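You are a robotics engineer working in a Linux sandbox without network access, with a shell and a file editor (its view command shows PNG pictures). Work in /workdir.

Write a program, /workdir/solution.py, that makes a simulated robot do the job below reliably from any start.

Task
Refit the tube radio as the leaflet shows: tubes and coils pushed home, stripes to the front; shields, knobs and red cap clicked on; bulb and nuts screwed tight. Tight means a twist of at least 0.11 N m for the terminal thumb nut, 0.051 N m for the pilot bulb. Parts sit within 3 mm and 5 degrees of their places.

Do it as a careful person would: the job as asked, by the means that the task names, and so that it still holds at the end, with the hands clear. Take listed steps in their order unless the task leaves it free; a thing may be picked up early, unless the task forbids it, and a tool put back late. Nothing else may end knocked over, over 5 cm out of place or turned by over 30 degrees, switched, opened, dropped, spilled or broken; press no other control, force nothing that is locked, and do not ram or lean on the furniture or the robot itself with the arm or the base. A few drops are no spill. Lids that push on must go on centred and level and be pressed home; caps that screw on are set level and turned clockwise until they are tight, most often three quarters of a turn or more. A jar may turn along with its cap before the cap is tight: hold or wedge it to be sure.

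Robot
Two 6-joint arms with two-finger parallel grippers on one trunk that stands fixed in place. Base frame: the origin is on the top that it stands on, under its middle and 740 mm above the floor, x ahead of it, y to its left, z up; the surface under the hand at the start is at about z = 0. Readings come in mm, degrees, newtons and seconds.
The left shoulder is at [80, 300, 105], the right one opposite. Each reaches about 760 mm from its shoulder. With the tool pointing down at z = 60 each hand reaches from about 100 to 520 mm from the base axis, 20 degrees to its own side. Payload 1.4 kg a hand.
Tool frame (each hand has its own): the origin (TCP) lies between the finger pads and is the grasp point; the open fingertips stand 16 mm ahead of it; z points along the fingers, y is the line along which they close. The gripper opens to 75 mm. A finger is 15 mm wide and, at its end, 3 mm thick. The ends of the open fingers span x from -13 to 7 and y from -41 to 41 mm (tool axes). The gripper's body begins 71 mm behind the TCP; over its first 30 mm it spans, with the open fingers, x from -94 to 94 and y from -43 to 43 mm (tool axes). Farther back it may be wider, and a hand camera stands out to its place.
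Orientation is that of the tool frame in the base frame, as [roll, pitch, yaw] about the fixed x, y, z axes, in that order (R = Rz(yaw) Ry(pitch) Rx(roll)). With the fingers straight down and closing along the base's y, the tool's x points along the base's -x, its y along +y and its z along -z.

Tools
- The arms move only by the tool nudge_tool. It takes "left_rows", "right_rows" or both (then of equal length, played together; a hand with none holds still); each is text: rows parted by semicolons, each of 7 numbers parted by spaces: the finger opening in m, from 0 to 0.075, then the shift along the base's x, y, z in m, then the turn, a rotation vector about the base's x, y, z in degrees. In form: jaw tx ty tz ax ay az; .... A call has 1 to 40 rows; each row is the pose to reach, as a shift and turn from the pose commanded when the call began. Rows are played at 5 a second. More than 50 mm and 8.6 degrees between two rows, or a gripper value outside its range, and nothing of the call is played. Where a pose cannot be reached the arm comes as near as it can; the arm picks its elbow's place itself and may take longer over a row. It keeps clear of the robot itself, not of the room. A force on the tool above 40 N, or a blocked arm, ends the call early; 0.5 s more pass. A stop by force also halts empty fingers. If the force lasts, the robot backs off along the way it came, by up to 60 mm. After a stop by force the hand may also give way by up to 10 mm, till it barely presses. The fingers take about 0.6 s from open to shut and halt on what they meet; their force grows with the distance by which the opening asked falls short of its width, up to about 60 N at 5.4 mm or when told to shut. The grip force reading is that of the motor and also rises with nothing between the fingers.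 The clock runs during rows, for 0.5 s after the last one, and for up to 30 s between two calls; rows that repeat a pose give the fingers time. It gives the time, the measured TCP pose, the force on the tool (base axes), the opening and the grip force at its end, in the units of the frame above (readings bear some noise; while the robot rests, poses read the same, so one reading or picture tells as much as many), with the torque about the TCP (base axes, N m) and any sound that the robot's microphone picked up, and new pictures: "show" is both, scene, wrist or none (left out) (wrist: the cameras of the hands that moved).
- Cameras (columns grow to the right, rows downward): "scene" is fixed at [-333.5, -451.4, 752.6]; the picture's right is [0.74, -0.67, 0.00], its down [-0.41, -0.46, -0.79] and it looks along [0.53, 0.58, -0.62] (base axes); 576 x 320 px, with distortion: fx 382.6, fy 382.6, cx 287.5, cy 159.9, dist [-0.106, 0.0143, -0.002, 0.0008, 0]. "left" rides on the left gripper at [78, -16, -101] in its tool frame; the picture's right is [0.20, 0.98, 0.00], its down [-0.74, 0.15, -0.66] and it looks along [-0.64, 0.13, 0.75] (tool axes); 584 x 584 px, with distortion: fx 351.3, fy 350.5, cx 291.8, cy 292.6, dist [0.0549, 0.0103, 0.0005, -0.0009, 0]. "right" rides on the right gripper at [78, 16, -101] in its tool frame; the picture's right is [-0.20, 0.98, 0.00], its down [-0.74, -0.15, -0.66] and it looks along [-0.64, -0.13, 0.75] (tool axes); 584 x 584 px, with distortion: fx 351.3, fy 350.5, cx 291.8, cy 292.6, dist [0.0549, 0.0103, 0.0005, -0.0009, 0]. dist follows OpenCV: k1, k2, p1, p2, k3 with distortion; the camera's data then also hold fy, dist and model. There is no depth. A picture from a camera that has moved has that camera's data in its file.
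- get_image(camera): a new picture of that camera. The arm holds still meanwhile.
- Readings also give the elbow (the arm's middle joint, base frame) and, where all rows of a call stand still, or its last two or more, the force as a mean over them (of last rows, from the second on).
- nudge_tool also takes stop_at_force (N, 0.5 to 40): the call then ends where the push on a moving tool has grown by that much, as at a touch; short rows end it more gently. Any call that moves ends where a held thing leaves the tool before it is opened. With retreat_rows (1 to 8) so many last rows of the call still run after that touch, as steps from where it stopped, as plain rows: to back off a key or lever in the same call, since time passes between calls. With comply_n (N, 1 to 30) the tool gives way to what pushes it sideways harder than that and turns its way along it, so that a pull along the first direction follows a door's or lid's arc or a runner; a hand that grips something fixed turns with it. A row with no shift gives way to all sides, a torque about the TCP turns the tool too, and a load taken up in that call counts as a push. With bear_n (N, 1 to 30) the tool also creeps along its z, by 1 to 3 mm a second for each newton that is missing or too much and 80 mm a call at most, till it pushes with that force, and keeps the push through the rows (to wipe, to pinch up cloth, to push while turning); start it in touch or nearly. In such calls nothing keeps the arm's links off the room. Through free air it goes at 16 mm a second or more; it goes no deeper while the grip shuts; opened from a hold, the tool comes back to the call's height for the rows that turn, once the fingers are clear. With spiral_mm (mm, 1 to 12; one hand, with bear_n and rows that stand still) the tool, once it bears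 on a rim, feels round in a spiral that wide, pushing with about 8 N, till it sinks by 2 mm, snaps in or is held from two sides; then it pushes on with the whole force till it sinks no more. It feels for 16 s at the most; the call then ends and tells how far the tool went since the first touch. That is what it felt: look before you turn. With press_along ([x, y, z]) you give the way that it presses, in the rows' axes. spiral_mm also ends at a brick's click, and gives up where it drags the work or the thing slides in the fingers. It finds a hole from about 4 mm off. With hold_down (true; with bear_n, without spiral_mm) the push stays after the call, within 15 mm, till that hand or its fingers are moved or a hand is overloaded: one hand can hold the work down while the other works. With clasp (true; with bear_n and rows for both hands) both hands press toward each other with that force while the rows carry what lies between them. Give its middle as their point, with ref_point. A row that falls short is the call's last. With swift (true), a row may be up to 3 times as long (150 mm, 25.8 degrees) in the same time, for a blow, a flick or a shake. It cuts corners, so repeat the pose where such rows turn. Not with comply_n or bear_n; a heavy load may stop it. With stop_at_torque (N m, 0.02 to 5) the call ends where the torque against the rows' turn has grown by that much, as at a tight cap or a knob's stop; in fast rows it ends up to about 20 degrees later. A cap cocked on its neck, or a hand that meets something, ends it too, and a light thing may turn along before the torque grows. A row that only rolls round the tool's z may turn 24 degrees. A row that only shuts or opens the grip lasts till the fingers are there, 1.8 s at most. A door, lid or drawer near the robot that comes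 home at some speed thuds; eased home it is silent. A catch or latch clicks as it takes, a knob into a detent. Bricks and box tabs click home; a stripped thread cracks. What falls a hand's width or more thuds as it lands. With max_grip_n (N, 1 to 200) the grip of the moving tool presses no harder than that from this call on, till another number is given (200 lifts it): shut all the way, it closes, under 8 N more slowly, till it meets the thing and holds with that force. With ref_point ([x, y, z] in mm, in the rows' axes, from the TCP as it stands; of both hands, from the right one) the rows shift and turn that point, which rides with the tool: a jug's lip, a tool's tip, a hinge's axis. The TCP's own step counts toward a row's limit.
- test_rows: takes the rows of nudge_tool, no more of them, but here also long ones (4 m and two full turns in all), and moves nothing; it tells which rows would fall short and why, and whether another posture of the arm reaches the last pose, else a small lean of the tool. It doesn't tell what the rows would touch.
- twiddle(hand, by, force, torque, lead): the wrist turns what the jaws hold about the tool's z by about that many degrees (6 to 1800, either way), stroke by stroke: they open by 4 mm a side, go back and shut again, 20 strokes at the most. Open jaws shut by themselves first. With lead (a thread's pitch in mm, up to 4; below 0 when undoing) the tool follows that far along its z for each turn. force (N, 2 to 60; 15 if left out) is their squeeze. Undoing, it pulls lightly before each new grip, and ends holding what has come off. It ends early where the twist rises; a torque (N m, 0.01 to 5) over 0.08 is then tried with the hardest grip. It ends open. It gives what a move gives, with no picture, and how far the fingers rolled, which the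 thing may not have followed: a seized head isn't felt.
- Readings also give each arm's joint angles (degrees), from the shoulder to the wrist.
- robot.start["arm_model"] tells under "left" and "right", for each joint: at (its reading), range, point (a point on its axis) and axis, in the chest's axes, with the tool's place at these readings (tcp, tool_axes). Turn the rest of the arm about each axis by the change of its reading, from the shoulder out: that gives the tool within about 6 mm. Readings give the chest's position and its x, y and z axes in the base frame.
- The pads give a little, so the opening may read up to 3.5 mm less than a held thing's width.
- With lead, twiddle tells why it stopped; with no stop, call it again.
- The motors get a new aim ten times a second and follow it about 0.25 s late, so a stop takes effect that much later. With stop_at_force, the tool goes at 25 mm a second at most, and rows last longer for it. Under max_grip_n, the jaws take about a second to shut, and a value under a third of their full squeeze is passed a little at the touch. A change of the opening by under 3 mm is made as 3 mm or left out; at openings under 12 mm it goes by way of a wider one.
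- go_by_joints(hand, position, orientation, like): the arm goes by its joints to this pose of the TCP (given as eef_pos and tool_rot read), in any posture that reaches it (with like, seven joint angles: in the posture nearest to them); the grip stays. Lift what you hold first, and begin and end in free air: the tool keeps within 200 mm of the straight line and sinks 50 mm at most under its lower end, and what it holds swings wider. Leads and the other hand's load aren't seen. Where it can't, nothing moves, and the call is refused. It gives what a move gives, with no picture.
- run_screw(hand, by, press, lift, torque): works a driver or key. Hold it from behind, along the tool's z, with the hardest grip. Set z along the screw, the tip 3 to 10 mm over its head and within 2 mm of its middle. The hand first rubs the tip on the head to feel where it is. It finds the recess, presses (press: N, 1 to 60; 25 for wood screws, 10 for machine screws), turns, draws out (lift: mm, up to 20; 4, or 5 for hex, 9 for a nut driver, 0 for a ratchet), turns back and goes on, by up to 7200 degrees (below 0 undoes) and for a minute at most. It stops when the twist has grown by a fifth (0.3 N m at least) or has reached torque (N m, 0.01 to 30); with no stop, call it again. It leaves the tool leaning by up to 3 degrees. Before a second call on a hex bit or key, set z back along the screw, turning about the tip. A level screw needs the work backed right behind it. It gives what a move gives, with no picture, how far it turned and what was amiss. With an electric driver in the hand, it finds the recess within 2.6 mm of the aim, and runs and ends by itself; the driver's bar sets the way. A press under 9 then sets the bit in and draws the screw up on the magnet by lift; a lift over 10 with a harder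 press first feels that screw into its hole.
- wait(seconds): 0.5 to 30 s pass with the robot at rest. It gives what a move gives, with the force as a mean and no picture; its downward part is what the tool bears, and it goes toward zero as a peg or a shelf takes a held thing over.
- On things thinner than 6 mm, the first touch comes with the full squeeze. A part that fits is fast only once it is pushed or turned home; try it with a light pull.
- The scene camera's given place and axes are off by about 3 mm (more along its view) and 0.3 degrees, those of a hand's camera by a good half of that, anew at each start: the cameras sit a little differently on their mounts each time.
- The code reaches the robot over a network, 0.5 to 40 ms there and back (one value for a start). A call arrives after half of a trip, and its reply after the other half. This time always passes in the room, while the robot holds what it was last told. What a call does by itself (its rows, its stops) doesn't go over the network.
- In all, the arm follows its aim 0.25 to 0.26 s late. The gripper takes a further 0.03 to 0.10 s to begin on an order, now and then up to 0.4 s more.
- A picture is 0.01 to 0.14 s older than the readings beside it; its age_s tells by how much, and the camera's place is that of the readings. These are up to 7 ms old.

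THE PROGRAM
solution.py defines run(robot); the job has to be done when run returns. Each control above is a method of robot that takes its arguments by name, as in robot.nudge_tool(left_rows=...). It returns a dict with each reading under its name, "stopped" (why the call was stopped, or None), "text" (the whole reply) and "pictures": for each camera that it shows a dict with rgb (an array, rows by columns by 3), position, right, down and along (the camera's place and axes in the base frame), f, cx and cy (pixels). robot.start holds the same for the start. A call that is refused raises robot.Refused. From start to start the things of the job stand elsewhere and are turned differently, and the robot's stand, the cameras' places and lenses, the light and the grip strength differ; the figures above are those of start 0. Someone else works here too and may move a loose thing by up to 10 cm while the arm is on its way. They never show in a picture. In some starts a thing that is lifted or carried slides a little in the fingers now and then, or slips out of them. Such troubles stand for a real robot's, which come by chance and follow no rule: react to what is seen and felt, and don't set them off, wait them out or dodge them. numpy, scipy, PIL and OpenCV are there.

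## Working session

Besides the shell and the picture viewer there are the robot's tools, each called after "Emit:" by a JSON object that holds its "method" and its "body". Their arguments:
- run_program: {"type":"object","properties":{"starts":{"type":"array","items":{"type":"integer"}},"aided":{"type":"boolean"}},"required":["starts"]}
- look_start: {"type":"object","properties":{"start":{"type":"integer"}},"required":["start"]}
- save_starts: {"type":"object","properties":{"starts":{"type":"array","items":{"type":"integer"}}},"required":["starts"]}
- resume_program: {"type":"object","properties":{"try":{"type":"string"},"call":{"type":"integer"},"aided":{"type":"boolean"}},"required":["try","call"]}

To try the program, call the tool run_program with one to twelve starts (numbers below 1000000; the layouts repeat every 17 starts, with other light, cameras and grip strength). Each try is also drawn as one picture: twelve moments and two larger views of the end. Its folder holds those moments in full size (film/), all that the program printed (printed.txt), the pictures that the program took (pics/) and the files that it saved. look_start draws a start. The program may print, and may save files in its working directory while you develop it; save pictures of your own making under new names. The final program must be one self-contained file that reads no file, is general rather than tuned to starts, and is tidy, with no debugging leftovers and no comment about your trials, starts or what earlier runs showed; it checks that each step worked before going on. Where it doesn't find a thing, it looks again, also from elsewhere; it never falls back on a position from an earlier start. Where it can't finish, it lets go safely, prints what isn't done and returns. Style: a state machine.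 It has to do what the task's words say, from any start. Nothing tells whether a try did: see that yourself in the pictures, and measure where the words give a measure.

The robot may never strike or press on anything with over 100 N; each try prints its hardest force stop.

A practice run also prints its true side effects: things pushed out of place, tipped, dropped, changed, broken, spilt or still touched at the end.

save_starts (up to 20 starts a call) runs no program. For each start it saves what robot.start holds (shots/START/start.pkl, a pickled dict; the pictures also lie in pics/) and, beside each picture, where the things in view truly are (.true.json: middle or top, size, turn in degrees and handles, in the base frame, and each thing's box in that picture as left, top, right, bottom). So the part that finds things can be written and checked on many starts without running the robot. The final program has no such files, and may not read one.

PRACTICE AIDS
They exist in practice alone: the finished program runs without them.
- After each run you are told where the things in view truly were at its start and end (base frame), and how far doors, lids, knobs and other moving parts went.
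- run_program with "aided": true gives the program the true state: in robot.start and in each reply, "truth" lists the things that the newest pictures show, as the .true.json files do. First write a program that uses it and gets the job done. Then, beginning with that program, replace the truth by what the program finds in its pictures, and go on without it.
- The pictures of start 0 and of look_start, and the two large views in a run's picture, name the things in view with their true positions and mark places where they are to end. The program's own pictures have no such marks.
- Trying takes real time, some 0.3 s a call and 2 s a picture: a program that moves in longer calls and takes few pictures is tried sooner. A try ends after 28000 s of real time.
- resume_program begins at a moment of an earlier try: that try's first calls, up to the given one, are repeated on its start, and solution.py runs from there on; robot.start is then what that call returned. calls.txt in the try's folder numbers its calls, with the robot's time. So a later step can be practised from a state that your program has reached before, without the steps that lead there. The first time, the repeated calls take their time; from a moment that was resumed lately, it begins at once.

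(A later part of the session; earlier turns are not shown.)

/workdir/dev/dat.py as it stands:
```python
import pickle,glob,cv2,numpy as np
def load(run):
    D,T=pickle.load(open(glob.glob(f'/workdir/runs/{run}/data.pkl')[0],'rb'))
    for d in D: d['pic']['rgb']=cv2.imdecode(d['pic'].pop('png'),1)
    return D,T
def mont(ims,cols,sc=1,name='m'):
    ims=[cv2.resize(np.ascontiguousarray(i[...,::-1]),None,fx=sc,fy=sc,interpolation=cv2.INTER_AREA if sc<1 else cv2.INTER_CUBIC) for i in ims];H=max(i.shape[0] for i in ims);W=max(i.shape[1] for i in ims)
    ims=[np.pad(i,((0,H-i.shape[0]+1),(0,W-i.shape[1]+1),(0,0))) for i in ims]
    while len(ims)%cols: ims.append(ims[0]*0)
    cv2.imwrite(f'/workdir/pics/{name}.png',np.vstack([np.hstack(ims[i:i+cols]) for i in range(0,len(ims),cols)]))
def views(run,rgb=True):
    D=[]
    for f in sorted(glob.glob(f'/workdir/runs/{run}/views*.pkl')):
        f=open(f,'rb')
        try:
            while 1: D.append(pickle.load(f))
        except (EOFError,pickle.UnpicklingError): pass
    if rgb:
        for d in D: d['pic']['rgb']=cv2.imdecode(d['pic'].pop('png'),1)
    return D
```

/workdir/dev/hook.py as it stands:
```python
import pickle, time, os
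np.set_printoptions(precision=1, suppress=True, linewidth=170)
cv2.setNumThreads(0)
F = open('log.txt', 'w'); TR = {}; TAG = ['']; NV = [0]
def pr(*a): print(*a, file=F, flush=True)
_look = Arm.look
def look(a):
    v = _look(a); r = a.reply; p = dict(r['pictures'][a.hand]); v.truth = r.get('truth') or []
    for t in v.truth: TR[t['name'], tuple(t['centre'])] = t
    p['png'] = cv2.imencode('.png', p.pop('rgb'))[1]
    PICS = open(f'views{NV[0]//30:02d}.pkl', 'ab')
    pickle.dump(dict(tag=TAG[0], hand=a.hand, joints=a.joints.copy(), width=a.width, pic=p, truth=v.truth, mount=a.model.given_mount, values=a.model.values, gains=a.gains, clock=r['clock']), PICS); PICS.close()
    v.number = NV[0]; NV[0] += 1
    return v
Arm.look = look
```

```bash
cd /workdir; cat src/70_planning.py src/80_handling.py
```

```text
# ---------------------------------------------------------------------------------- planning
# A hold is the pose of the tool in a part's frame. Costs are tables over arm, spin about the
# part's axis and hold; they are infinite where the hand cannot be.

PITCHES = np.r_[-150:-90:20, -90:-60:15, -60:61:6, 75:91:15, 110:171:20]
SIDE_PITCHES = np.r_[-120:-59:12, 60:121:12]
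REGRIP = 7.0  # the cost of setting a part down and taking it anew


@lru_cache(None)
def holds(kind):
    """All holds, and the cost of their grips; the dear ones only serve to free a part."""
    grips = [(*grip, PITCHES, rank / 4) for rank, grip in enumerate(kind.grips)]
    grips += [(height, 4, SIDE_PITCHES, REGRIP) for height in kind.side_grips]
    tools = [pose(height * UP, rot(1, -pitches) @ FINGERS_DOWN) @ pose(-depth * UP)
             for height, depth, pitches, _ in grips]
    costs = [np.full(len(pitches), cost) for *_, pitches, cost in grips]
    return SPINS[:, None] @ np.concatenate(tools), np.concatenate(costs)


def hovering(tool, top):
    """The tool lifted till its fingers are clear of a part's top."""
    return shifted(tool, np.maximum(top - tool[..., 2, 3] + 30, 32)[..., None] * UP)


def shortfall(value, wanted, scale):
    return (np.maximum(wanted - value, 0) / scale) ** 2


def access_costs(arm, tools, top, opening, blocks, slack=0.0):
    """The cost of coming straight down to each tool pose; slack eases what counts as too tight."""
    spheres = hand_spheres(arm.hand, round(opening))
    height = (tools[..., 2, :3] @ spheres[:, :3].T - spheres[:, 3]).min(-1) + tools[..., 2, 3]
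    slant = np.abs(tools[..., 2, 1])
    costs = np.where((height + slack > 0.5) & (slant < 0.45 + slack), shortfall(height, 3, 2) + 25 * slant ** 2, np.inf)
    for stage in (hovering(tools, top), tools):
        open_ = np.isfinite(costs)
        joints = arm.model.joints(stage[open_])
        margin, room = joint_room(joints), np.full((len(joints), 3), -np.inf)
        reached = margin > max(2 - slack, 0)
        room[reached] = arm.room(joints[reached], blocks, opening)
        gap, leeway, _ = room.T
        unease = shortfall(margin, 12, 7) + shortfall(gap, 11, 4) + shortfall(leeway, 20, 7)
        costs[open_] += np.where((gap + slack > 1.5) & (leeway + slack > -12), unease, np.inf)
    return costs


def fastening_costs(arm, kind, home, hold):
    """Screws need the tool in line; a push needs a stiff posture, and a stripe must show."""
    if kind.twist:
        return np.where(angle_between(hold[..., :3, 2], -UP) < 5, 0, np.inf)
    lever = length((hold @ (-44, 0, -200, 1))[..., :2])
    costs = (lever / 70) ** 2 + (np.nan_to_num(flex(arm.hand, home @ hold, home[:3, 3])) / 0.2) ** 2
    blind = np.abs(heading(-hold @ (78, 0, -101, 1)))
    return costs + bool(kind.stripe) * shortfall(-blind, -25, 14)


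@dataclass
class Move:
    cost: float
    arm: Arm
    hold: np.ndarray
    opening: float
    goal: np.ndarray
    to_socket: bool


class Planner:
    """Finds the next move of a part: to its socket, or to a place where a new grip helps.

    Its frames are the part's present one, the socket and any free places; each has a table.
    """
    # For parts in tight spots: slack, turn of the hand from square, added opening, cost.
    SQUEEZES = ((2, 0, -4, 4), (4, 0, -7, 12), *((1, sign * turn, turn * 0.6, 3 + turn / 8)
                                                 for turn in (14, 28, 42) for sign in (-1, 1)))

    def __init__(self, bench, part, home, shunned, regrip):
        """shunned: tool poses at which something went wrong."""
        self.bench, self.part, self.kind = bench, part, part.kind
        self.shunned, self.regrip = shunned, regrip
        self.holds, self.grip_costs = holds(self.kind)
        self.blocks = {arm: bench.blocks(arm, part) for arm in bench.arms}
        self.fastening = np.array([fastening_costs(arm, self.kind, home, self.holds) for arm in bench.arms])
        self.frames = [part.frame, home]
        self.tables = [self.costs(part.frame), self.costs(home, self.kind.rise)]
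        self.squeezes = np.zeros((*self.fastening.shape, 4))
        if not (self.kind.pins or part.step):
            self.fastening = np.minimum(self.fastening, REGRIP + np.min(self.costs(home) + self.fastening))
        self.fastening[..., self.grip_costs >= REGRIP] = np.inf

    def tools(self, frame, turn=0.0):
        tools = frame @ self.holds
        return pose(tools[..., :3, 3], rot(2, turn) @ tools[..., :3, :3])

    def costs(self, frame, rise=0.0, squeeze=(0, 0, 0, 0)):
        slack, turn, wider, extra = squeeze
        top, tools = self.kind.extent(frame)[1] + rise, self.tools(frame, turn)
        extra = extra + self.grip_costs
        for tool in self.shunned:
            alike = np.sum(tools[..., :3, :3] * tool[:3, :3], (-1, -2)) > 2.8
            extra = extra + 5 * alike * (length(tools[..., :3, 3] - tool[:3, 3]) < 50)
        opening = min(self.kind.opening + wider, 75)
        if turn:
            fingers = moved_spheres(tools, hand_spheres('left', round(opening)))
            extra = np.where(clearance(fingers, [self.part.block()]) > 2, extra, np.inf)
        return np.array([access_costs(arm, tools, top, opening, blocks, slack) + extra
                         for arm, blocks in self.blocks.items()], np.float32)

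    def add_squeezes(self):
        for squeeze in self.SQUEEZES:
            if self.part.lying or not squeeze[1]:
                costs = self.costs(self.part.frame, 0, squeeze)
                self.squeezes[costs < self.tables[0]] = squeeze
                self.tables[0] = np.minimum(self.tables[0], costs)

    def add_stations(self):
        """Free places on the table, each with the ways in which the part may rest there."""
        spots = np.mgrid[80:520:20, -640:641:20, 25:26].reshape(3, -1).T.astype(float)
        room = np.minimum(gaps_at(spots, self.bench.blocks(None, self.part), 100.0),
                          gaps_at(spots, stand_blocks(self.bench.stand) + self.bench.walls, 200.0) - 30)
        reach = [length((spots - shoulder)[:, :2]) for shoulder in SHOULDER.values()]
        awkward = [np.abs(distance - 330) / 8 for distance in (*reach, np.max(reach, 0))]
        upright, lying, _ = self.kind.rests
        rests = [upright] if self.kind is not BULB else []
        if self.part.frame[2, 2] < 0.7:
            rests += list(SPINS[::4] @ lying)
        for unease in awkward * 3:
            best = np.argmax(room - unease - 1000 * (room < self.kind.height / 2 + 15))
            if room[best] >= self.kind.height / 2 + 15:
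                self.frames += [pose(spots[best] * [1, 1, 0]) @ rest for rest in rests]
                self.tables += [self.costs(frame) + shortfall(room[best], 100, 50)
                                for frame in self.frames[len(self.tables):]]
                room[length(spots - spots[best]) < 110] = 0

    def turns(self, costs):
        """The costs for each turn of a striped part about its axis; others need only the best."""
        if self.kind.stripe:
            return np.array([np.roll(costs, -turn, 1) for turn in range(len(SPINS))])
        return costs.min(1, keepdims=True)[None]

    def look_ahead(self):
        """For each hold: the least cost to the end, and the frame and turn to go to first."""
        ahead = self.fastening if self.part.step else self.turns(self.tables[1] + self.fastening)[0]
        target, turn = np.full(ahead.shape, int(not self.part.step)), np.zeros(ahead.shape, int)
        for index in list(range(2, len(self.frames))) * 3:
            there = self.turns(self.tables[index])
            through = there + self.regrip + (there + ahead).min((1, 2, 3), keepdims=True)
            least = through.min(0)
            better = least < ahead
            target[better], turn[better], ahead[better] = index, through[:, better].argmin(0), least[better]
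        return [np.broadcast_to(table, self.fastening.shape) for table in (ahead, target, turn)]

    def cheapest(self, ahead, target, turn):
        """The least cost to the end, and the table entries at which its first move begins and ends."""
        total = self.tables[0] + ahead
        arm, spin, hold = best = np.unravel_index(np.argmin(total), total.shape)
        if self.kind.stripe or self.part.step:
            spin = (spin + turn[best]) % len(SPINS)
        else:
            spin = np.argmin(self.tables[target[best]][arm, :, hold])
        return total.min(), (0, *best), (target[best], arm, spin, hold)

    def hand_at(self, entry):
        """The arm, tool pose and opening that a table entry stands for."""
        _, turn, wider, _ = self.squeezes[entry[1:]] * (entry[0] == 0)
        tool = self.tools(self.frames[entry[0]], turn)[entry[2:]]
        return self.bench.arms[entry[1]], tool, min(self.kind.opening + wider, 75)

    def objection(self, entry):
        """The added cost if the robot would not take the hand there, close by, or push from there."""
        (arm, tool, opening), frame = self.hand_at(entry), self.frames[entry[0]]
        hover = hovering(tool, self.kind.extent(frame)[1] + self.kind.rise * (entry[0] == 1))
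        push = -25 * UP * bool(entry[0] == 1 or self.part.step) * (not self.kind.twist)
        self.bench.park(self.bench.other(arm))
        aims = [arm.aim_for(near) for near in (hover, tool, *shifted(tool, ring(5, 0, np.arange(0, 360, 90))))]
        refused = arm.would_refuse([*aims, arm.aim_for(tool, push, frame[:3, 3])], opening)
        return np.inf if refused[:2].any() else refused[2:] @ (3, 3, 3, 3, 6)

    def next_move(self):
        """The first move of the cheapest way to the socket; None if there is no way."""
        good = np.min(self.tables[1] + self.fastening) + self.regrip * (1 + (self.kind is BULB))
        resorts = [self.add_squeezes] + [self.add_stations] * (not self.part.step)
        objections, outlook = {}, self.look_ahead()
        while len(objections) < 400:
            cost, first, last = self.cheapest(*outlook)
            if resorts and not cost < good:
                resorts.pop(0)()
                outlook = self.look_ahead()
            elif not np.isfinite(cost):
                break
            elif first in objections and last in objections:
                arm, tool, opening = self.hand_at(first)
                goal = self.frames[last[0]] @ SPINS[last[2] - first[2]]
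                return Move(cost, arm, inverse(self.part.frame) @ tool, opening, goal, last[0] < 2)
            else:
                entry = last if first in objections else first
                objections[entry] = self.objection(entry)
                self.tables[entry[0]][entry[1:]] += objections[entry]
                if entry[0] and objections[entry]:
                    outlook = self.look_ahead()
        return self.end_to_end(outlook[0]) if self.part.lying and self.kind.height < 45 else None

    def end_to_end(self, ahead):
        """The last resort for a short part: it is taken by its ends and laid on a free place."""
        kind, start, moves = self.kind, self.part.frame, []
        top, opening = kind.extent(start)[1], kind.height + 9
        ends = pose(kind.middle, rot(0, np.array([-90, 90]))) @ pose((kind.radius - 18) * UP)
        ends = (SPINS[:, None] @ ends).reshape(-1, 4, 4)
        onward = [[np.min(table + ahead) if index > 1 else np.inf] for index, table in enumerate(self.tables)]
        for arm, blocks in self.blocks.items():
            costs = access_costs(arm, np.array(self.frames)[:, None] @ ends, top, opening, blocks) + onward
            costs += access_costs(arm, start @ ends, top, opening, blocks, 3)
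            moves += [Move(cost.min(), arm, hold, opening, self.frames[np.argmin(cost)], False)
                      for hold, cost in zip(ends, costs.T) if np.isfinite(cost.min())]
        for move in sorted(moves, key=lambda move: move.cost):
            tool = start @ move.hold
            self.bench.park(self.bench.other(move.arm))
            if not move.arm.would_refuse([move.arm.aim_for(near) for near in (hovering(tool, top), tool)], opening).any():
                return move
        return None
# ---------------------------------------------------------------------------------- handling

class Grip:
    """One part in one hand, from the approach to the release."""

    def __init__(self, bench, part, move):
        self.bench, self.part, self.kind = bench, part, part.kind
        self.move, self.arm = move, move.arm
        self.origin = self.target = part.frame
        self.anchor = self.hold = move.hold  # anchor: as it was taken, or last slipped or touched
        self.depth_doubt = 3.0               # how far it may be off along the camera's sight
        self.missed = False                  # whether the hand did not find it
        self.by_ends = abs(move.hold[2, 1]) > 0.9
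        self.span = self.kind.height if self.by_ends else 2 * self.kind.radius

    @property
    def frame(self):
        """Where the held part is."""
        return self.arm.tool @ inverse(self.hold)

    @property
    def height(self):
        return self.frame[2, 3] - self.target[2, 3]

    @property
    def holding(self):
        return self.arm.jaw == 0 and self.arm.width > 0.8 * self.kind.radius

    @property
    def clicked(self):
        return 'snap' in self.arm.heard or 'click' in self.arm.heard

    def over(self, height):
        """The tool's pose with the part this high over its target."""
        return shifted(self.target, height * UP) @ self.hold

    def hover(self, rise=0.0):
        return hovering(self.over(0), self.kind.extent(self.target)[1] + rise)

    # Picking up.

    def refit(self, spread, reaches):
        """Correct the place of the part at rest by a picture from this hand; gives its sureness."""
        part, view = self.part, self.arm.look()
        blocks = self.bench.blocks(None, part)
        match = match_part(self.kind, part.frame, [view], spread, reaches, blocks)
        part.frame = match.frame
        if self.kind.stripe and not part.step:
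            self.bench.views.append(view)
            part.frame, part.stripe_seen = find_stripe(self.kind, part.frame, self.bench.views, blocks)
        self.origin = self.target = part.frame
        return max(sureness(self.kind, part.frame, [view], blocks), 0.38 * match.share)

    def approach(self):
        """Hover over the part; False if it lies otherwise than planned."""
        arm, planned = self.arm, self.target
        arm.jaw = self.move.opening
        self.bench.go(arm, arm.model.joints(self.hover()))
        if self.refit(on_table(2.5, 2 * self.part.lying, 0.6), (12, 8, 4, 2)) < (0.1 if self.part.step else 0.17):
            self.missed = True
            raise Trouble(f'the {self.kind.name} does not show under the hand')
        change = twist_between(planned, self.target)
        return length(change[:3]) < 6 and length(change[3:]) < 10

    def take(self):
        arm = self.arm
        arm.trim = np.maximum(self.hover()[2, 3] - arm.tool[2, 3], 0) * UP
        arm.settle(self.hover(-10), tries=1)
        if length(arm.settle(self.over(0))) > 3:
            raise Trouble(f'the fingers do not get round the {self.kind.name}')
        self.refit(on_table(1.5, 2 * self.part.lying, 0.5), (6, 3, 2))
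        self.close()

    def close(self):
        """Shut the fingers, which draws the part to their middle and squares it."""
        arm = self.arm
        pinch = pose(self.hold[2, 3] * UP)
        held = inverse(arm.tool) @ self.target @ pinch
        arm.set_jaw(0, max_grip_n=200)
        if not 0.6 * self.span < arm.width < self.span + 3:
            arm.set_jaw(self.move.opening)
            self.missed = True
            raise Trouble(f'the fingers missed the {self.kind.name}')
        square = np.cross(held[:3, 2], unit(held[:3, 2] * ((0, 1, 0) if self.by_ends else (1, 0, 1))))
        square = unit(square) * np.degrees(np.arcsin(length(square)))
        self.anchor = self.hold = pinch @ inverse(twisted(held, np.r_[0, -held[1, 3], 0, square]))
        if self.part.lying:
            self.origin = self.target = self.frame
        arm.heard = ''

    def lift(self):
        self.arm.load = moved_spheres(inverse(self.hold), self.kind.spheres())
        self.arm.glide(self.over(15), 30)
        self.arm.glide(self.hover())
        self.measure(self.arm.look())

    def sight_axes(self, point):
        """The tool's axes, turned about its y till z runs from the camera to a point of the part."""
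        x, _, z = placed(inverse(self.hold), point) - self.arm.model.mount()[:3, 3]
        return self.arm.tool[:3, :3] @ rot(1, np.degrees(np.arctan2(x, z)))

    def play_in_fingers(self, slide, swing):
        """The spread of a part that may slide and swing between the pads."""
        axes = self.sight_axes(self.kind.middle)
        shifts, turns = axes * (slide, 0.5, min(slide, self.depth_doubt)), axes * (0.6, swing, 0.6)
        lever = placed(self.frame, self.kind.middle) - self.arm.tool[:3, 3]
        return np.block([[shifts, np.radians(np.cross(turns.T, lever).T)], [np.zeros((3, 3)), turns]])

    def measure(self, view):
        """Find how the part sits in the fingers."""
        kind, tool = self.kind, self.arm.tool
        if not self.holding:
            raise Trouble(f'the {kind.name} has slipped out of the fingers')
        blocks = self.bench.blocks(None, self.part)
        frame = tool @ inverse(self.anchor)
        match = match_part(kind, frame, [view], self.play_in_fingers(0.7, 1.5), (6, 4, 2), blocks)
        wide = self.play_in_fingers(4, 8)
        slipped = max((match_part(kind, frame, [view], wide, (10, 6, 3, 2), blocks, wide[:, ::2] @ slip)
                       for slip in itertools.product((-1.2, 0, 1.2), repeat=3)), key=lambda other: other.found)
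        if slipped.found > 1.25 * match.found + 3 and slipped.share > match.share + 0.185:
            match, self.anchor = slipped, inverse(slipped.frame) @ tool
        frame = match.frame
        if kind.stripe:
            turned_frame, shows = find_stripe(kind, frame, [view], blocks)
            if shows:
                self.anchor = inverse(turned_frame) @ frame @ self.anchor
                frame, self.part.stripe_seen = turned_frame, True
        self.hold, self.part.frame = inverse(frame) @ tool, frame
        self.arm.load = moved_spheres(inverse(self.hold), kind.spheres())
        return match

    # Carrying and setting down.

    def carry(self, target, rise=0.0):
        arm, kind = self.arm, self.kind
        cost = access_costs(arm, (target @ self.hold)[None], kind.extent(target)[1] + rise, self.span + 12,
                            self.bench.blocks(arm, self.part), 3)
        if target is not self.origin and not np.isfinite(cost[0]):
            raise Trouble(f'the {kind.name} sits awkwardly in the fingers')
        self.target = target
        self.bench.go(arm, arm.model.joints(self.hover(rise)), self.part)

    def line_up(self, height, within=0.45):
        return self.arm.settle(self.over(height), placed(inverse(self.hold), -self.kind.pins * UP), within)

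    def set_down(self):
        self.measure(self.arm.look())
        over_holder = gaps_at(self.target[:3, 3], self.bench.holders) < 3
        self.line_up(5 + self.kind.pins * over_holder, 0.8)
        self.arm.glide(self.over(-3), 15)

    def rise(self, rise=0.0):
        """Go straight up if the hand is down at its target."""
        tool, hover = self.arm.tool, self.hover(rise)
        if length((tool - hover)[:2, 3]) < 30 and tool[2, 3] < hover[2, 3] - 3:
            self.arm.glide(shifted(tool, (hover - tool)[2, 3] * UP))
            self.arm.hang_free()

    def release(self):
        arm = self.arm
        if self.holding:
            with suppress(Trouble):
                arm.glide(arm.tool)
            self.part.frame = self.target
        arm.set_jaw(self.move.opening if self.target is self.origin else self.span + 12)
        arm.load = arm.load[:0]
        self.rise()

    def abandon(self):
        """Lower what is still in the hand till it rests on something, and let go."""
        if self.holding:
            lowest = self.kind.extent(self.frame)[0]
            self.arm.send(line(self.arm.aim, shifted(self.arm.aim, -lowest * UP), 40), stop_at_force=12)
            self.target = self.frame
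            self.release()

    # Fitting.

    def sight(self, home):
        """Measure the part and the plate in one picture."""
        view = self.arm.look()
        self.measure(view)
        self.target = self.bench.as_seen(view, home)

    def feel(self, reach, force):
        """Stir the part's foot on its socket in a widening spiral."""
        offsets = ring(np.linspace(0, reach, 9 * reach + 10), 0, 40 * np.arange(9 * reach + 10))
        drags = 0.12 * offsets + 0.25 * force * offsets / np.maximum(length(offsets), 1.5)[:, None]
        tool, foot = self.over(self.height - 3), placed(self.frame, -self.kind.pins * UP)
        self.arm.play([self.arm.aim_for(shifted(tool, offset), drag - force * UP, foot)
                       for offset, drag in zip(offsets, drags)])

    def push(self, force):
        self.arm.glide(self.over(self.height), 20, -force * UP, self.frame[:3, 3])

    def ease(self):
        """Take the load off, so that the arm reads true."""
        for force in (3, 1):
            self.push(force)

    def started(self, give=0.0):
        """Whether the part has sunk into its socket by more than the arm's give."""
        gap, aside = self.kind.gap, length((self.frame - self.target)[:2, 3])
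        return self.clicked or self.height < gap - max(2.8, 0.28 * gap) - give and aside < 3.5 + give

    def touched(self, missed):
        """Correct the hold by the height at which the part stands on its socket. If it has missed
        the hole, it was most likely misjudged along the camera's sight."""
        ray = self.sight_axes((0, 0, 0))[:, 2]
        way = UP + 8 * missed * ray * ray[2]
        if length((self.frame - self.target)[:2, 3]) < 6:
            shift = way * np.clip(self.kind.gap - self.height, -5, 5) / (way[2] + 0.2)
            self.anchor = self.hold = inverse(shifted(self.frame, shift)) @ self.arm.tool
            self.depth_doubt = 0.4

    def insert(self, home):
        """Get the part started in its socket; a touch beside the hole shows how high the rim is."""
        kind, arm, gap = self.kind, self.arm, self.kind.gap
        self.sight(home)
        if kind.stripe and not self.part.stripe_seen:
            raise Trouble(f'the stripe of the {kind.name} does not show')
        if self.height > kind.clear - kind.seat > gap:
            self.line_up(kind.clear - kind.seat + 5, 1)
        arm.heard, give = '', 0.05 + 1.2 * flex(arm.hand, self.over(gap), home[:3, 3])
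        attempts = [(4, 0, 0), (0, 0, 0), (0, 2, 1), (0, 3, 3), (0, 2, 5), (4, 0, 0), (0, 4, 2), (0, 3, 6), (0, 6, 4)]
        for aside, reach, weight in attempts[kind is not BULB:]:
            arm.glide(self.over(gap + 12))
            self.sight(shifted(home, (aside, 0, 0)))
            self.line_up(gap + 3, 0.45 + aside / 5)
            arm.glide(self.over(gap - 4), 20)
            if reach:
                self.feel(reach, weight)
            for force in (5,) if aside else (5, 8, 11, 14):
                self.push(force)
                if self.started(0.5 + give * force):
                    return
            self.ease()
            if self.started(aside / 4):
                return
            if self.height > gap + 8:
                break
            self.touched(not aside)
        raise Trouble(f'the {kind.name} does not go into its place')

    def press(self):
        """Push harder and harder till the part clicks; whether it did."""
        for force in range(8, 37, 4):
            self.push(force)
            if self.clicked:
                break
        self.ease()
        return self.clicked

    def furthest_turn(self, way):
        """How far the hand can turn about the part from where it is."""
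        arm, turns = self.arm, way * np.arange(8, 241, 8)
        joints = arm.model.joints(self.target @ pose(axes=rot(2, turns)) @ self.hold)
        joints = joints[np.logical_and.accumulate(joint_room(joints) > 3)]
        if not len(joints):
            return 0
        free = arm.room(joints, self.bench.blocks(arm, self.part), self.kind.opening)[:, 0] > 3
        free &= ~arm.falls_short(forward(arm.hand, joints), self.kind.opening)
        return way * 8 * np.logical_and.accumulate(free).sum()

    def screw(self):
        """Turn the part clockwise, stroke by stroke; whether it got tight."""
        kind, arm, level, stops = self.kind, self.arm, self.height, 0
        height, depth = kind.grips[0]
        self.hold = pose((height + depth) * UP, rot(2, heading(-self.hold[:3, 0])) @ FINGERS_DOWN)
        least, most = self.furthest_turn(-1), self.furthest_turn(1)

        def turn():
            middle = (least + most) / 2
            return middle + wrapped(heading((self.frame @ inverse(self.target))[:3, 0]) - middle)

        def tools(turns):
            return shifted(self.target, level * UP) @ pose(axes=rot(2, turns)) @ self.hold

        def stroke_to(end, step, force):
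            turns = np.linspace(turn(), end, int(abs(end - turn()) / step) + 2)[1:]
            return [arm.aim_for(tool, -force * UP) for tool in tools(turns)]

        for _ in range(6 + 4000 // max(most - least, 60)):
            arm.set_jaw(kind.opening)
            arm.play(stroke_to(most, 18, 0), swift=True)
            arm.settle(tools(most), within=0.9, tries=3)
            seen = match_part(kind, shifted(self.target, level * UP), [arm.look()], on_table(0.3, 0, 2), (8, 4, 2))
            level = np.clip(seen.frame[2, 3] - self.target[2, 3], -0.5, kind.gap)
            arm.set_jaw(0, max_grip_n=round(4000 * kind.twist / kind.radius))
            if not self.holding:
                raise Trouble(f'the {kind.name} is no longer between the fingers')
            reason = arm.send(stroke_to(least, 4 if stops else 7, 3), stop_at_torque=1.5 * kind.twist)
            stops = stops + 1 if 'torque' in reason and most - turn() < 35 else 0
            if stops == 2:
                return True
        return False
```

```bash
cd /workdir; cat src/60_arm.py; cat dev/s1.py dev/hook3.py dev/kk.py; wc dev/hook.py
```

```text
# -------------------------------------------------------------------------------------- arms

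class Trouble(Exception):
    """A step did not work out."""


class NoWay(Trouble):
    """An arm has no free way to its goal, and has not moved."""


def eased(count):
    """Shares of a move, row by row, for a move of so many rows at full speed."""
    speeds = np.r_[0.35, 0.7, np.ones(max(0, int(np.ceil(count - 2.3)))), 0.75, 0.4, 0.1, 0]
    speeds = speeds if count > 1 else np.array([0.6, 0.4])
    return np.cumsum(speeds) / speeds.sum()


def line(start, end, speed):
    """The rows of a straight move at about so many mm a second."""
    twist = twist_between(start, end)
    count = int(max(length(twist[:3]) * 5 / speed, length(twist[3:]) / 4)) + 2
    return [twisted(start, twist * np.sin(angle) ** 2) for angle in np.linspace(0, np.pi / 2, count + 1)[1:]]


class Arm:
    """Moves one hand in true coordinates and keeps track of the pose that was commanded."""
    BACKLASH = 0.11
    RAISED = np.array([-20.0, -4, -8, 0])  # shoulder, elbow, wrist and lean, clear of the table
    DETOURS = np.pad([(-7, 0), (0, -10), (-15, 0), (-5, -20), (-28, 3), (-12, -32)], ((0, 0), (1, 3)))

    def __init__(self, robot, hand):
        self.robot, self.hand = robot, hand
        self.side = np.sign(SHOULDER[hand][1])
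        self.swing, self.heard = 0.0, ''
        self.note(robot.start)
        self.aim, self.aim_weight, self.jaw = self.read_pose, 10, min(self.width, 75.0)
        camera = camera_pose(robot.start['pictures'][hand])
        self.model = Calibration(hand, inverse(self.read_pose) @ camera)
        self.trim, self.gains = np.zeros(3), np.ones(3)
        self.load, self.parked = np.zeros((0, 4)), self.raised(self.joints)

    def note(self, reply):
        def reading(name):
            return np.array(reply[f'{self.hand}_{name}'])
        self.reply = reply
        self.heard += reply.get('heard') or ''
        axes = Rotation.from_euler('xyz', reading('tool_rot'), degrees=True).as_matrix()
        self.read_pose = pose(reading('eef_pos'), axes)
        self.force, self.torque = reading('ft_force'), reading('ft_torque')
        self.width = float(reading('width'))
        self.joints = backward(self.hand, self.read_pose)
        self.joints[0] += np.clip(self.swing - self.joints[0], -self.BACKLASH, self.BACKLASH)
        self.swing = self.joints[0]

    @property
    def tool(self):
        return self.model.tool(self.joints)

    # What the arm would touch.

    def spheres(self, joints, hand):
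        tool, links = self.model.links(joints)
        limbs = [moved_spheres(links[i], spheres) for i, spheres in LINK_SPHERES.items()]
        return np.concatenate([moved_spheres(tool, hand), *limbs], -2)

    def leeway(self, joints, hand):
        """About how much nearer to itself the robot would let the hand come."""
        tool, origins, frames = chain(self.hand, joints)
        spheres = moved_spheres(tool, hand)
        local = (spheres[..., :3] - origins[1][..., None, :]) @ frames[1]
        share = np.clip(local[..., 2:] / LINKS[1, 2], 0, 1)
        upper = length(local - share * LINKS[1] - (1 - share) * (17, 0, 0))
        upper -= hand[:, 3] + np.where(hand[:, 0] > 60, 32, 45)
        return np.minimum(clearance(spheres, keep_out(self.hand)), upper.min(-1))

    def room(self, joints, blocks, jaw, load=np.zeros((0, 4))):
        """Clearance from the blocks, leeway toward the robot, and height over the table."""
        hand = hand_spheres(self.hand, round(jaw))
        spheres = self.spheres(joints, np.r_[hand, load])
        height = (spheres[..., 2] - spheres[..., 3]).min(-1)
        return np.stack([clearance(spheres, blocks), self.leeway(joints, hand), height], -1)

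    def blocks(self):
        """The room that the arm takes when it is parked."""
        limbs = self.spheres(self.parked, self.load)
        return [Block(self.model.tool(self.parked), (-100, -62, -215), (102, 62, 16)),
                *(column(pose(sphere[:3]), sphere[3], -sphere[3], sphere[3]) for sphere in limbs)]

    def raised(self, joints):
        return np.r_[joints[0], self.RAISED, joints[5]]

    def route(self, goal, blocks):
        """A short way through the air to the goal, as joint waypoints."""
        if joint_room(goal) < -1:
            raise NoWay('the pose is out of reach')
        ends = np.array([self.joints, goal])
        jaw = self.width if len(self.load) else max(self.jaw, self.width)
        rooms = self.room(ends, blocks, jaw, self.load) - (2, 6, 2)
        tips = forward(self.hand, ends)[:, :3, 3]

        def free(joints):
            away = length(forward(self.hand, joints)[:, None, :3, 3] - tips)
            wanted = np.min(rooms + away[..., None] * (0.1, 0.1, 0.2), 1)
            return np.all(self.room(joints, blocks, jaw, self.load) >= np.minimum(wanted, (16, 12, 52)), -1)

        @lru_cache(None)
        def passable(a, b):
            count = 3 + int(np.max(np.abs(nodes[a] - nodes[b]) / [2, 2, 2, 3, 3, 6]))
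            return free(np.linspace(nodes[a], nodes[b], count)).all()

        scatter = np.random.default_rng(0).normal((0, -12, -5, 0, 0, 0), (10, 14, 16, 20, 12, 15), (120, 6))
        nodes = np.r_[ends, [self.raised(end) for end in ends],
                      (np.r_[self.DETOURS, scatter][:, None] + ends).reshape(-1, 6)]
        nodes[2:] = np.clip(nodes[2:], JOINT_LOW + 2, JOINT_HIGH - 2)
        nodes = nodes[free(nodes)][:60]
        costs = np.max(np.abs(nodes[:, None] - nodes) * [1, 1.5, 1.5, 1, 1, 0.6], -1)
        costs += length(nodes[:, None] - nodes) / 4 + 10
        refusals = 0
        while refusals < 6:
            before = dijkstra(costs, indices=0, return_predecessors=True)[1]
            if before[1] < 0:
                break
            way = [1]
            while way[0]:
                way.insert(0, before[way[0]])
            blocked = next((leg for leg in zip(way, way[1:]) if not passable(*leg)), None)
            if blocked is None:
                leg = self.refused_leg(nodes[way])
                if leg is None:
                    return nodes[way[1:]]
                blocked, refusals = (way[leg], way[leg + 1]), refusals + 1
            costs[blocked] = np.inf
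        raise NoWay('there is no free way for the arm')

    def refused_leg(self, waypoints):
        """The first leg of a way on which the robot says that it would fall short."""
        count = 40 // (len(waypoints) - 1)
        path = np.concatenate([np.linspace(a, b, count + 1)[1:] for a, b in zip(waypoints, waypoints[1:])])
        short = self.falls_short(forward(self.hand, path)) & (np.abs(path - self.joints).max(1) > 3)
        return np.argmax(short) // count if short.any() else None

    def falls_short(self, aims, jaw=None):
        """Which of these commanded poses the robot says it would not reach."""
        text = self.robot.test_rows(**self.rows(aims, jaw))['text']
        rows = ''.join(re.findall(r'fall short: row ([\d, ]+)', text))
        return np.isin(np.arange(len(aims)) + 1, [int(row) for row in re.findall(r'\d+', rows)])

    def would_refuse(self, aims, jaw):
        """The same for commanded poses that the arm would come to through the air."""
        first = backward(self.hand, aims[0])
        way = [self.joints, self.raised(self.joints), self.raised(first), first]
        path = np.concatenate([np.linspace(a, b, 10)[1:] for a, b in zip(way, way[1:])])
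        return self.falls_short([*forward(self.hand, path), *aims], jaw)[len(path):]

    # Moves.

    def rows(self, aims, jaw=None):
        rows = twist_between(self.aim, np.array(aims)) / [1000, 1000, 1000, 1, 1, 1]
        for before, turn in zip(rows[:, 3:], rows[1:, 3:]):
            turn -= 360 * unit(turn) * (length(turn - before) > 180)
        text = ';'.join(' '.join(f'{v:.5f}' for v in ((jaw or self.jaw) / 1000, *row)) for row in rows)
        return {self.hand + '_rows': text}

    def send(self, aims, **options):
        """Play commanded poses as far as they are in reach; gives the reason if the robot stopped."""
        for first in range(0, len(aims), 40):
            batch = aims[first:first + 40]
            reached = len(np.trim_zeros(~self.falls_short(batch), 'b'))
            played = batch[:reached] or [self.aim]
            self.note(self.robot.nudge_tool(**self.rows(played), **options))
            self.aim = played[-1]
            if self.reply['stopped']:
                self.aim, self.aim_weight = self.read_pose, 0
                return self.reply['stopped']
            if reached < len(batch):
                break
        return ''

    def play(self, aims, **options):
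        reason = self.send(aims, **options)
        if reason:
            raise Trouble(reason)

    def hang_free(self):
        """A stop leaves the commanded pose in doubt; readings in free air tell it again."""
        self.aim_weight += 1
        self.aim = twisted(self.aim, twist_between(self.aim, self.read_pose) / self.aim_weight)

    def travel(self, goal, blocks):
        """Go through free air to these joint angles."""
        limits = (40, 8.4) if len(self.load) else (50, 13)
        aims, here = [], backward(self.hand, self.aim)
        for end in self.route(goal, blocks):
            path = np.linspace(here, end, 40)
            poses = forward(self.hand, path)
            steps = length(twist_between(poses[:-1], poses[1:]).reshape(-1, 2, 3))
            rows = np.r_[0, np.cumsum(np.max(steps / limits, -1) + 1e-9)]
            shares = np.interp(eased(rows[-1]), rows / rows[-1], np.linspace(0, 1, 40))
            aims += list(forward(self.hand, here + np.outer(shares, end - here)))
            here = end
        self.trim = np.zeros(3)
        self.play(aims, swift=not len(self.load))
        self.hang_free()
        if length((self.aim - aims[-1])[:3, 3]) > 25:
            raise Trouble('the arm fell short of its goal')

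    def aim_for(self, tool, force=(0, 0, 0), point=None):
        """The command under which the soft arm stands at this pose and exerts this force."""
        joints = self.model.joints(shifted(tool, self.trim))
        if not np.isfinite(joints).all():
            raise Trouble('the pose is out of reach')
        point = tool[:3, 3] if point is None else point
        return forward(self.hand, joints + joint_torques(self.hand, joints, force, point) / STIFFNESS)

    def glide(self, tool, speed=60, force=(0, 0, 0), point=None):
        self.play(line(self.aim, self.aim_for(tool, force, point), speed))

    def settle(self, tool, point=(0, 0, 0), within=0.7, tries=6):
        """Come down on a pose the same way till the lag of a point on the hand is trimmed out."""
        run_up = ring(3, 13, self.joints[0] + 90)
        for attempt in range(tries):
            above = self.aim_for(shifted(tool, run_up))
            self.play(line(self.aim, above, 90) + [above] + line(above, self.aim_for(tool), 30))
            miss = placed(tool, point) - placed(self.tool, point)
            if length(miss * [1, 1, 0.3]) < within:
                break
            self.trim = np.clip(self.trim + miss / (1 + attempt / 3), (-10, -10, -5), (10, 10, 16))
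        return miss

    def set_jaw(self, opening, **options):
        self.jaw = float(np.clip(opening, 0, 75))
        self.send([self.aim] * 2, **options)

    # Looking.

    def look(self):
        self.send([self.aim], show='wrist')
        return View(self.reply['pictures'][self.hand], self.model, self.joints, self.width, self.gains)

    def outlooks(self, target, distances, ray=(0, -0.28, 1)):
        """Joint angles that put the target on a ray of the camera, and the camera's places."""
        pitch, lean, roll = np.mgrid[-66:11:11, -48:49:12, -108:109:18].reshape(3, -1)
        swing = rot(2, heading(target - SHOULDER[self.hand]))
        axes = swing @ rot(1, pitch) @ rot(0, lean) @ rot(2, roll) @ FINGERS_DOWN
        seen = placed(self.model.mount(), np.outer(distances, unit(np.array(ray, float))))
        tools = np.concatenate([pose(target - axes @ point, axes) for point in seen])
        joints = self.model.joints(tools)
        good = joint_room(joints) > 1
        return joints[good], (tools[good] @ self.model.mount())[:, :3, 3]
import sys,os,pickle,time,glob
sys.path.insert(0,'/workdir/dev');import fake
os.makedirs('/tmp/f',exist_ok=True);os.chdir('/tmp/f')
for f in ('sol','hook','kk','hook3'): exec(compile(open(f'/workdir/dev/{f}.py').read(),f,'exec'))
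def pr(*a): print(*a)
class R(fake.Fake):
    def test_rows(s,**k): return {'text':''}
def job(run,n=None):
    run=run.replace('_','_start');n=n or len(glob.glob(f'/workdir/runs/{run}/st/*'))
    return load_job(f'/workdir/runs/{run}/st/{n}.pkl',R(0))
WW = [np.eye(4)]; JOB = [None]; T0 = time.time()
def f1(x): return re.sub(r' +', ' ', np.array2string(np.asarray(x, float), precision=1, suppress_small=True, separator=' ')).replace('[ ', '[').replace(' ]', ']')
def after(cls, name):
    def deco(g):
        f = getattr(cls, name)
        def w(s, *a, **k):
            pre = (s.hold.copy(), s.target.copy(), s.anchor.copy()) if hasattr(s, 'hold') else None; r = f(s, *a, **k); g(s, r, pre, *a, **k); return r
        setattr(cls, name, w)
    return deco
def clock(): return round(max(a.reply['clock'] for a in JOB[0].bench.arms))
LASTV = [None]
@after(Arm, 'look')
def _(a, v, pre): LASTV[0] = v
def truth_of(kind, frame):
    t = [t for t in LASTV[0].truth if K.get(t['name']) is kind]
    if not t: return ''
    m = placed(frame, kind.middle); t = min(t, key=lambda t: length(placed(WW[0], t['centre'])-m))
    return f"T{f1(placed(WW[0], t['centre'])-m)} y{t['yaw']:.0f}/{wrapped(heading(frame[:3,0])-90):.0f} t{t['tilt']}/{angle_between(frame[:3,2],UP):.0f}"
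HELD = open('held.pkl', 'wb')
def keep(k, F): pickle.dump((LASTV[0].number, k.name, F), HELD); HELD.flush()
@after(Grip, 'measure')
def _(g, m, pre, v):
    pr('  meas', v.number, f1(twist_between(inverse(pre[0]), inverse(g.hold))), f'{m.share:.2f}/{m.found:.0f}', truth_of(g.kind, g.frame), 'SLIP'*bool(length((inverse(pre[2])-inverse(g.anchor))[:3, 3]) > .01)); keep(g.kind, g.frame)
@after(Grip, 'refit')
def _(g, s, pre, *a): pr('  refit', LASTV[0].number, f1(twist_between(pre[1], g.target)), f'{s:.2f}', g.part.stripe_seen, truth_of(g.kind, g.target)); keep(g.kind, g.target)
@after(Grip, 'line_up')
def _(g, r, pre, *a): pr('  line', f1(r), 'trim', f1(g.arm.trim), clock())
@after(Grip, 'sight')
def _(g, r, pre, home): pr('  plate', f1(twist_between(home, g.target)))
@after(Grip, 'push')
def _(g, r, pre, f): pr('   push', f, f1(twist_between(g.target, g.frame)[:5]), f1(g.arm.force), g.arm.heard)
@after(Grip, 'feel')
def _(g, r, pre, reach, w): pr('  feel', reach, w, f1(twist_between(g.target, g.frame)[:3]))
@after(Grip, 'close')
def _(g, r, pre, *a): pr('  close', f1(twist_between(inverse(pre[0]), inverse(g.hold))), g.arm.width, 'trim', f1(g.arm.trim))
@after(Arm, 'send')
def _(a, r, pre, aims, **k):
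    if 'stop_at_torque' in k: g = JOB[0].grip; pr('   stroke', LASTV[0].number, len(aims), f'h {g.height:.1f} w {a.width}', a.torque.tolist(), r[:18], truth_of(g.kind, g.target))
    elif r: pr('  STOP', a.hand, r[:200], f1(a.joints), f1(a.force))
    if not r and a.aim is not aims[-1]: pr('  SHORT', a.hand, f1(twist_between(a.aim, aims[-1])), f1(a.joints))
    if a.reply.get('heard'): pr('  heard', a.reply['heard'])
@after(Arm, 'refused_leg')
def _(a, r, pre, w):
    if r is not None: pr('  refused', a.hand, f1(w[r]), f1(w[r+1]))
@after(Bench, 'gauge')
def _(b, r, pre, p, home, v): pr('  gauge', v.number, r and round(r, 1), truth_of(p.kind, home)); keep(p.kind, shifted(home, (r or 0)*UP))
@after(Bench, 'look_at')
def _(b, v, pre, t, *a, **k): pr('   look', f1(t), v and (v.number, v.model.hand, f1(v.eye-t)))
@after(Bench, 'inspect')
def _(b, p, pre, old):
    pr('  insp', LASTV[0].number, f'{old.sureness:.2f}', p and (round(float(p.sureness), 2), f1(p.middle-old.middle), truth_of(p.kind, p.frame))); keep(old.kind, (p or old).frame)
@after(Bench, 'seek_stripe')
def _(b, r, pre, p): pr('  stripe', LASTV[0].number, p.stripe_seen, truth_of(p.kind, p.frame))
@after(Bench, 'find_radio')
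def _(b, r, pre):
    T = pickle.load(open('/workdir/dev/LAY.pkl', 'rb'))[int(os.getcwd().split('start')[1]) % 17]
    c = [t['centre'] for t in T if t['name'] == 'radio chassis'][0]; WW[0] = b.chassis@inverse(pose((c[0]+2, c[1], 50))); WW.append(T)
OLD = [[]]
@after(Bench, 'take_stock')
def _(b, r, pre, *a):
    def err(p): return min([length(placed(WW[0], t['centre'])-p.middle) for t in WW[1] if K.get(t['name']) is p.kind])
    def name(p): return ''.join(w[:3] for w in p.kind.name.split())+f'{p.sureness*100:.0f}'+(f'!{f1(p.middle.round())}' if err(p) > 9 else '')+'^'*bool(p.frame[2, 2] < -.7)
    pr('  stock', *['+'+name(p) for p in b.parts if p not in OLD[0]], *['-'+name(p) for p in OLD[0] if p not in b.parts], 'missing', [k.name for k in b.missing()]); OLD[0] = list(b.parts)
class Pk(pickle.Pickler):
    def persistent_id(s, o):
        if isinstance(o, tuple) and len(o) == 2 and isinstance(o[0], Kind): return f'STEPS[{STEPS.index(o)}]'
        if isinstance(o, Kind): return f'K[{o.name!r}]'
        if o is JOB[0].robot: return 'ROBOT'
        if isinstance(o, View): return 'None'
        if isinstance(o, type) and globals().get(o.__name__) is o: return o.__name__
NS = [0]; LIMIT = [9000, 14]
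def wrap_state(name):
    f = getattr(Job, name)
    def w(j):
        JOB[0] = j; TAG[0] = name; t = time.process_time()
        if name in ('choose', 'plan'):
            NS[0] += 1; os.makedirs('st', exist_ok=True)
            for a in j.bench.arms: a.reply = {k: v for k, v in a.reply.items() if k != 'pictures'}
            with open(f'st/{NS[0]}.pkl', 'wb') as o: Pk(o).dump((j, WW))
        pr(f' {name.upper()}', f's{NS[0]}'*(name in ('choose', 'plan')), max(a.reply['clock'] for a in j.bench.arms), f'real {time.time()-T0:.0f} cpu {t:.0f}')
        if time.time()-T0 > LIMIT[0] or sum(j.troubles.values()) > LIMIT[1]: pr('ABORT'); return State.DONE
        try: r = f(j)
        except Exception as e: pr('TROUBLE', name, j.step and j.kind.name, repr(e)[:200]); raise
        if name == 'plan' and j.grip: h = j.grip.hold; pr('MOVE', j.kind.name, clock(), f'cost {COST[0]:.1f}', j.grip.arm.hand, 'pitch', round(np.degrees(np.arctan2(-h[2, 0], -h[2, 2]))), f1(j.part.middle), '->', f1(j.grip.move.goal[:3, 3]), j.grip.move.to_socket, f'wider {j.grip.move.opening-j.kind.opening:.0f} cpu {time.process_time()-t:.1f}')
        if name == 'check' and r is State.CHOOSE: pr('DONE', len(j.done), j.kind.name, clock(), j.part.fast, truth_of(j.kind, j.home))
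        if name == 'survey': b = j.bench; pickle.dump((b.chassis, {a.hand: (a.model.values, a.model.covariance) for a in b.arms}, []), open('cal.pkl', 'wb')); pr('stand', f1((b.stand-WW[0])[:2, 3]), 'clutter', [(f1(c.frame[:2, 3]), f1(c.half[:2])) for c in b.clutter], 'leaflet', f1(b.fixtures[-1].half), 'holders', [f1(h.half[:2]) for h in b.holders])
        return r
    setattr(Job, name, w)
for s_ in State:
    if s_.name != 'DONE': wrap_state(s_.name.lower())
COST = [0]
@after(Planner, 'next_move')
def _(p, r, pre): COST[0] = r and r.cost
@after(Planner, 'objection')
def _(p, r, pre, e):
    if r: a, t, o = p.hand_at(e); pr('   objection', r, *map(int, e), f1(a.room(a.model.joints(t), [], o)[1]))
@after(Grip, 'touched')
def _(g, r, pre, m): pr('  touched', f1((g.frame-g.arm.tool@inverse(pre[0]))[:3, 3]))
def load_job(path, robot):
    class U(pickle.Unpickler):
        def persistent_load(s, i): return robot if i == 'ROBOT' else eval(i)
    j, w = U(open(path, 'rb')).load(); WW[:] = w; j.bench.views = []; JOB[0] = j
    j.bench.__dict__.setdefault('strays', set()); j.bench.__dict__.setdefault('phantoms', [])
    return j
K = {k.name: k for k, _ in STEPS}; K['terminal thumb nut'] = NUT; K['red bulb cap'] = CAP
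 15  84 768 dev/hook.py
```

```bash
cd /workdir; cat dev/hook.py; ls runs/028_start69; cat dev/tight.py | head -40; cat dev/c1.py; cat dev/off.py; head -c 1500 runs/028_start69/calls.txt
```

```text
import pickle, time, os
np.set_printoptions(precision=1, suppress=True, linewidth=170)
cv2.setNumThreads(0)
F = open('log.txt', 'w'); TR = {}; TAG = ['']; NV = [0]
def pr(*a): print(*a, file=F, flush=True)
_look = Arm.look
def look(a):
    v = _look(a); r = a.reply; p = dict(r['pictures'][a.hand]); v.truth = r.get('truth') or []
    for t in v.truth: TR[t['name'], tuple(t['centre'])] = t
    p['png'] = cv2.imencode('.png', p.pop('rgb'))[1]
    PICS = open(f'views{NV[0]//30:02d}.pkl', 'ab')
    pickle.dump(dict(tag=TAG[0], hand=a.hand, joints=a.joints.copy(), width=a.width, pic=p, truth=v.truth, mount=a.model.given_mount, values=a.model.values, gains=a.gains, clock=r['clock']), PICS); PICS.close()
    v.number = NV[0]; NV[0] += 1
    return v
Arm.look = look
cal.pkl
calls.txt
film
film.png
held.pkl
log.txt
pics
printed.txt
solution.py
st
views00.pkl
views01.pkl
views02.pkl
views03.pkl
views04.pkl
views05.pkl
views06.pkl
views07.pkl
views08.pkl
views09.pkl
views10.pkl
views11.pkl
views12.pkl
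views13.pkl
views14.pkl
views15.pkl
views16.pkl
exec(open('/workdir/dev/s1.py').read())
import dat
def top(b,p,R=170,s=1.2):
    c=p.middle;X,Y=np.mgrid[c[0]+R:c[0]-R:-1/s,c[1]+R:c[1]-R:-1/s];im=np.zeros(X.shape+(3,),np.uint8)+np.uint8([60,110,70]);P=np.dstack([X,Y,0*X])
    for z in (200,150,100,70,45,15,2)[::-1]:
        m=gaps_at(P+z*UP,b.blocks(None,p),1.)<0
        if z>20: m=m&~ndimage.binary_erosion(m)
        im[m]=(min(255,110+z),110+z//2,90)
    for z in (10,20,35): im[p.block().distance(P+z*UP)<0]=(255,0,0)
    t=placed(p.frame,p.kind.height*UP);cv2.circle(im,(int((c[1]+R-t[1])*s),int((c[0]+R-t[0])*s)),3,(255,255,255),-1)
    cv2.putText(im,p.kind.name+str(c.round()),(3,12),0,.42,(255,255,255));return im
if __name__=='__main__':
  ims=[]
  for r in sys.argv[1:]:
    j=job(r);b=j.bench;p=j.part;ims.append(top(b,p));k=p.kind
    for sl in (0,1.5,3):
        for a in b.arms:
            c=access_costs(a,p.frame@holds(k),k.extent(p.frame)[1],k.opening-2*sl,b.blocks(a,p),sl)
            if np.isfinite(c).any(): print(r,k.name,sl,a.hand,np.isfinite(c).sum(),np.sort(c.ravel())[[0,5,20]])
  dat.mont(ims,4,name='tight')
from off import *
for run in [RUNS[int(i)] for i in sys.argv[1:]]:
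    b=bench_of(run);b.explore()
    print(run,b.chassis[:2,3].round(),[(c.frame[:2,3].round(),c.half[:2].round()) for c in b.clutter],[k.name for k in b.missing()],names(b,*world(run)[1:]),flush=True)
from t6 import *
import fake,sol
def bench_of(run,keep=None):
    n=int(run.split('start')[1]);b=Bench(fake.Fake(0));C,M,_=pickle.load(open(f'/workdir/runs/{run}/cal.pkl','rb'));b.chassis=C
    b.views=loadv(run,True,keep or (lambda i,d:d['tag'] in ('sweep','plate','survey')))
    for a in b.arms: a.model.values,a.model.covariance=M[a.hand]
    leaflet = C @ pose((178, 0, -PLATE_HEIGHT), rot(1, 20));b.fixtures=[*chassis_blocks(C),Block(leaflet, (0, -340, 0), (100, 340, 300))]
    b.look_at=lambda *a,**k:None;b.measure_table(25);b.fixtures[-1]=find_leaflet(b.views,C)
    return b
def names(b,T,W):
    def err(p): return min([(length(placed(F,p.kind.middle)-p.middle)+angle_between(F[:3,2],p.frame[:3,2])/3) for x in T if K.get(x['name']) is p.kind for F in tframes(x,W)])
    return ' '.join(''.join(w[:2] for w in p.kind.name.split())+f'{p.sureness*100:.0f}'+(f'!{err(p):.0f}{p.middle.round()}'.replace(' ','') if err(p)>9 else '') for p in b.parts if err(p)>9 or p.sureness<.5)
def box(im,b,col,Y0,st=3.5):
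    P=placed(b.frame,np.array([[1,1,-1],[1,-1,-1],[-1,-1,-1],[-1,1,-1]])*b.half);cv2.polylines(im,[np.int32(np.c_[(Y0-P[:,1])/st,(800-P[:,0])/st]*16)],True,col,1,cv2.LINE_AA,4)
if __name__=='__main__':
    ims=[]
    for run in [(RUNS+['021_start22'])[int(i)] if i.isdigit() else i for i in sys.argv[2:]]:
        C,T,W=world(run);b=bench_of(run);t=time.time();b.explore();print(run,round(time.time()-t),(b.stand-W)[:2,3],b.fixtures[-1].half[1],[k.name for k in b.missing()],names(b,T,W),flush=True)
        Y0=C[1,3]+740;m=mosaic(b.views,3.5,(-80,800),(Y0-1480,Y0))
        for x in b.blocks(None,*b.parts): box(m,x,(255,0,255) if x in b.clutter else (255,255,0),Y0)
        for p in b.parts: cv2.circle(m,(int((Y0-p.middle[1])/3.5),int((800-p.middle[0])/3.5)),7,(0,255,255),1)
        ims.append(m)
    mont(ims,3,name=sys.argv[1])
1 0.1 s test_rows
2 0.1 s test_rows
3 1.8 s nudge_tool
4 1.8 s test_rows
5 1.9 s test_rows
6 3.6 s nudge_tool
7 3.6 s test_rows
8 3.6 s test_rows
9 5.3 s nudge_tool
10 5.3 s test_rows
11 5.3 s test_rows
12 7.3 s nudge_tool
13 7.3 s test_rows
14 7.3 s test_rows
15 9.0 s nudge_tool
16 9.0 s test_rows
17 9.8 s nudge_tool
18 9.9 s test_rows
19 9.9 s test_rows
20 11.8 s nudge_tool
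21 11.8 s test_rows
22 12.5 s nudge_tool
23 12.6 s test_rows
24 12.6 s test_rows
25 14.7 s nudge_tool
26 14.7 s test_rows
27 15.5 s nudge_tool
28 15.6 s test_rows
29 15.6 s test_rows
30 18.5 s nudge_tool
31 18.5 s test_rows
32 18.6 s test_rows
33 20.3 s nudge_tool
34 20.3 s test_rows
35 21.0 s nudge_tool
36 21.1 s test_rows
37 21.1 s test_rows
38 23.0 s nudge_tool
39 23.0 s test_rows
40 23.7 s nudge_tool
41 23.8 s test_rows
42 23.8 s test_rows
43 25.9 s nudge_tool
44 25.9 s test_rows
45 26.7 s nudge_tool
46 27.2 s test_rows
47 27.3 s test_rows
48 30.4 s nudge_tool
49 30.4 s test_rows
50 30.4 s test_rows
51 33.3 s nudge_tool
52 33.3 s test_rows
53 34.0 s nudge_tool
54 34.3 s test_rows
55 34.3 s test_rows
56 40.0 s nudge_tool
57 40.0 s test_rows
58 40.7 s nudge_tool
59 40.9 s test_rows
60 40.9 s test_rows
61 43.2 s nudge_tool
62 43.2 s test_rows
63 43.9 s nudge_tool
64 44.1 s test_rows
65 44.1 s test_rows
66 47.8 s nudge_tool
67 47.8 s test_rows
68 48.6 s nudge_tool
69 48.8 s test_rows
70 48.8 s test_rows
71 50.7 s nudge_tool
72 50.7 s test_rows
73 51.4 s nudge_tool
74 51.5 s test_rows
75 51.6 s test_rows
```

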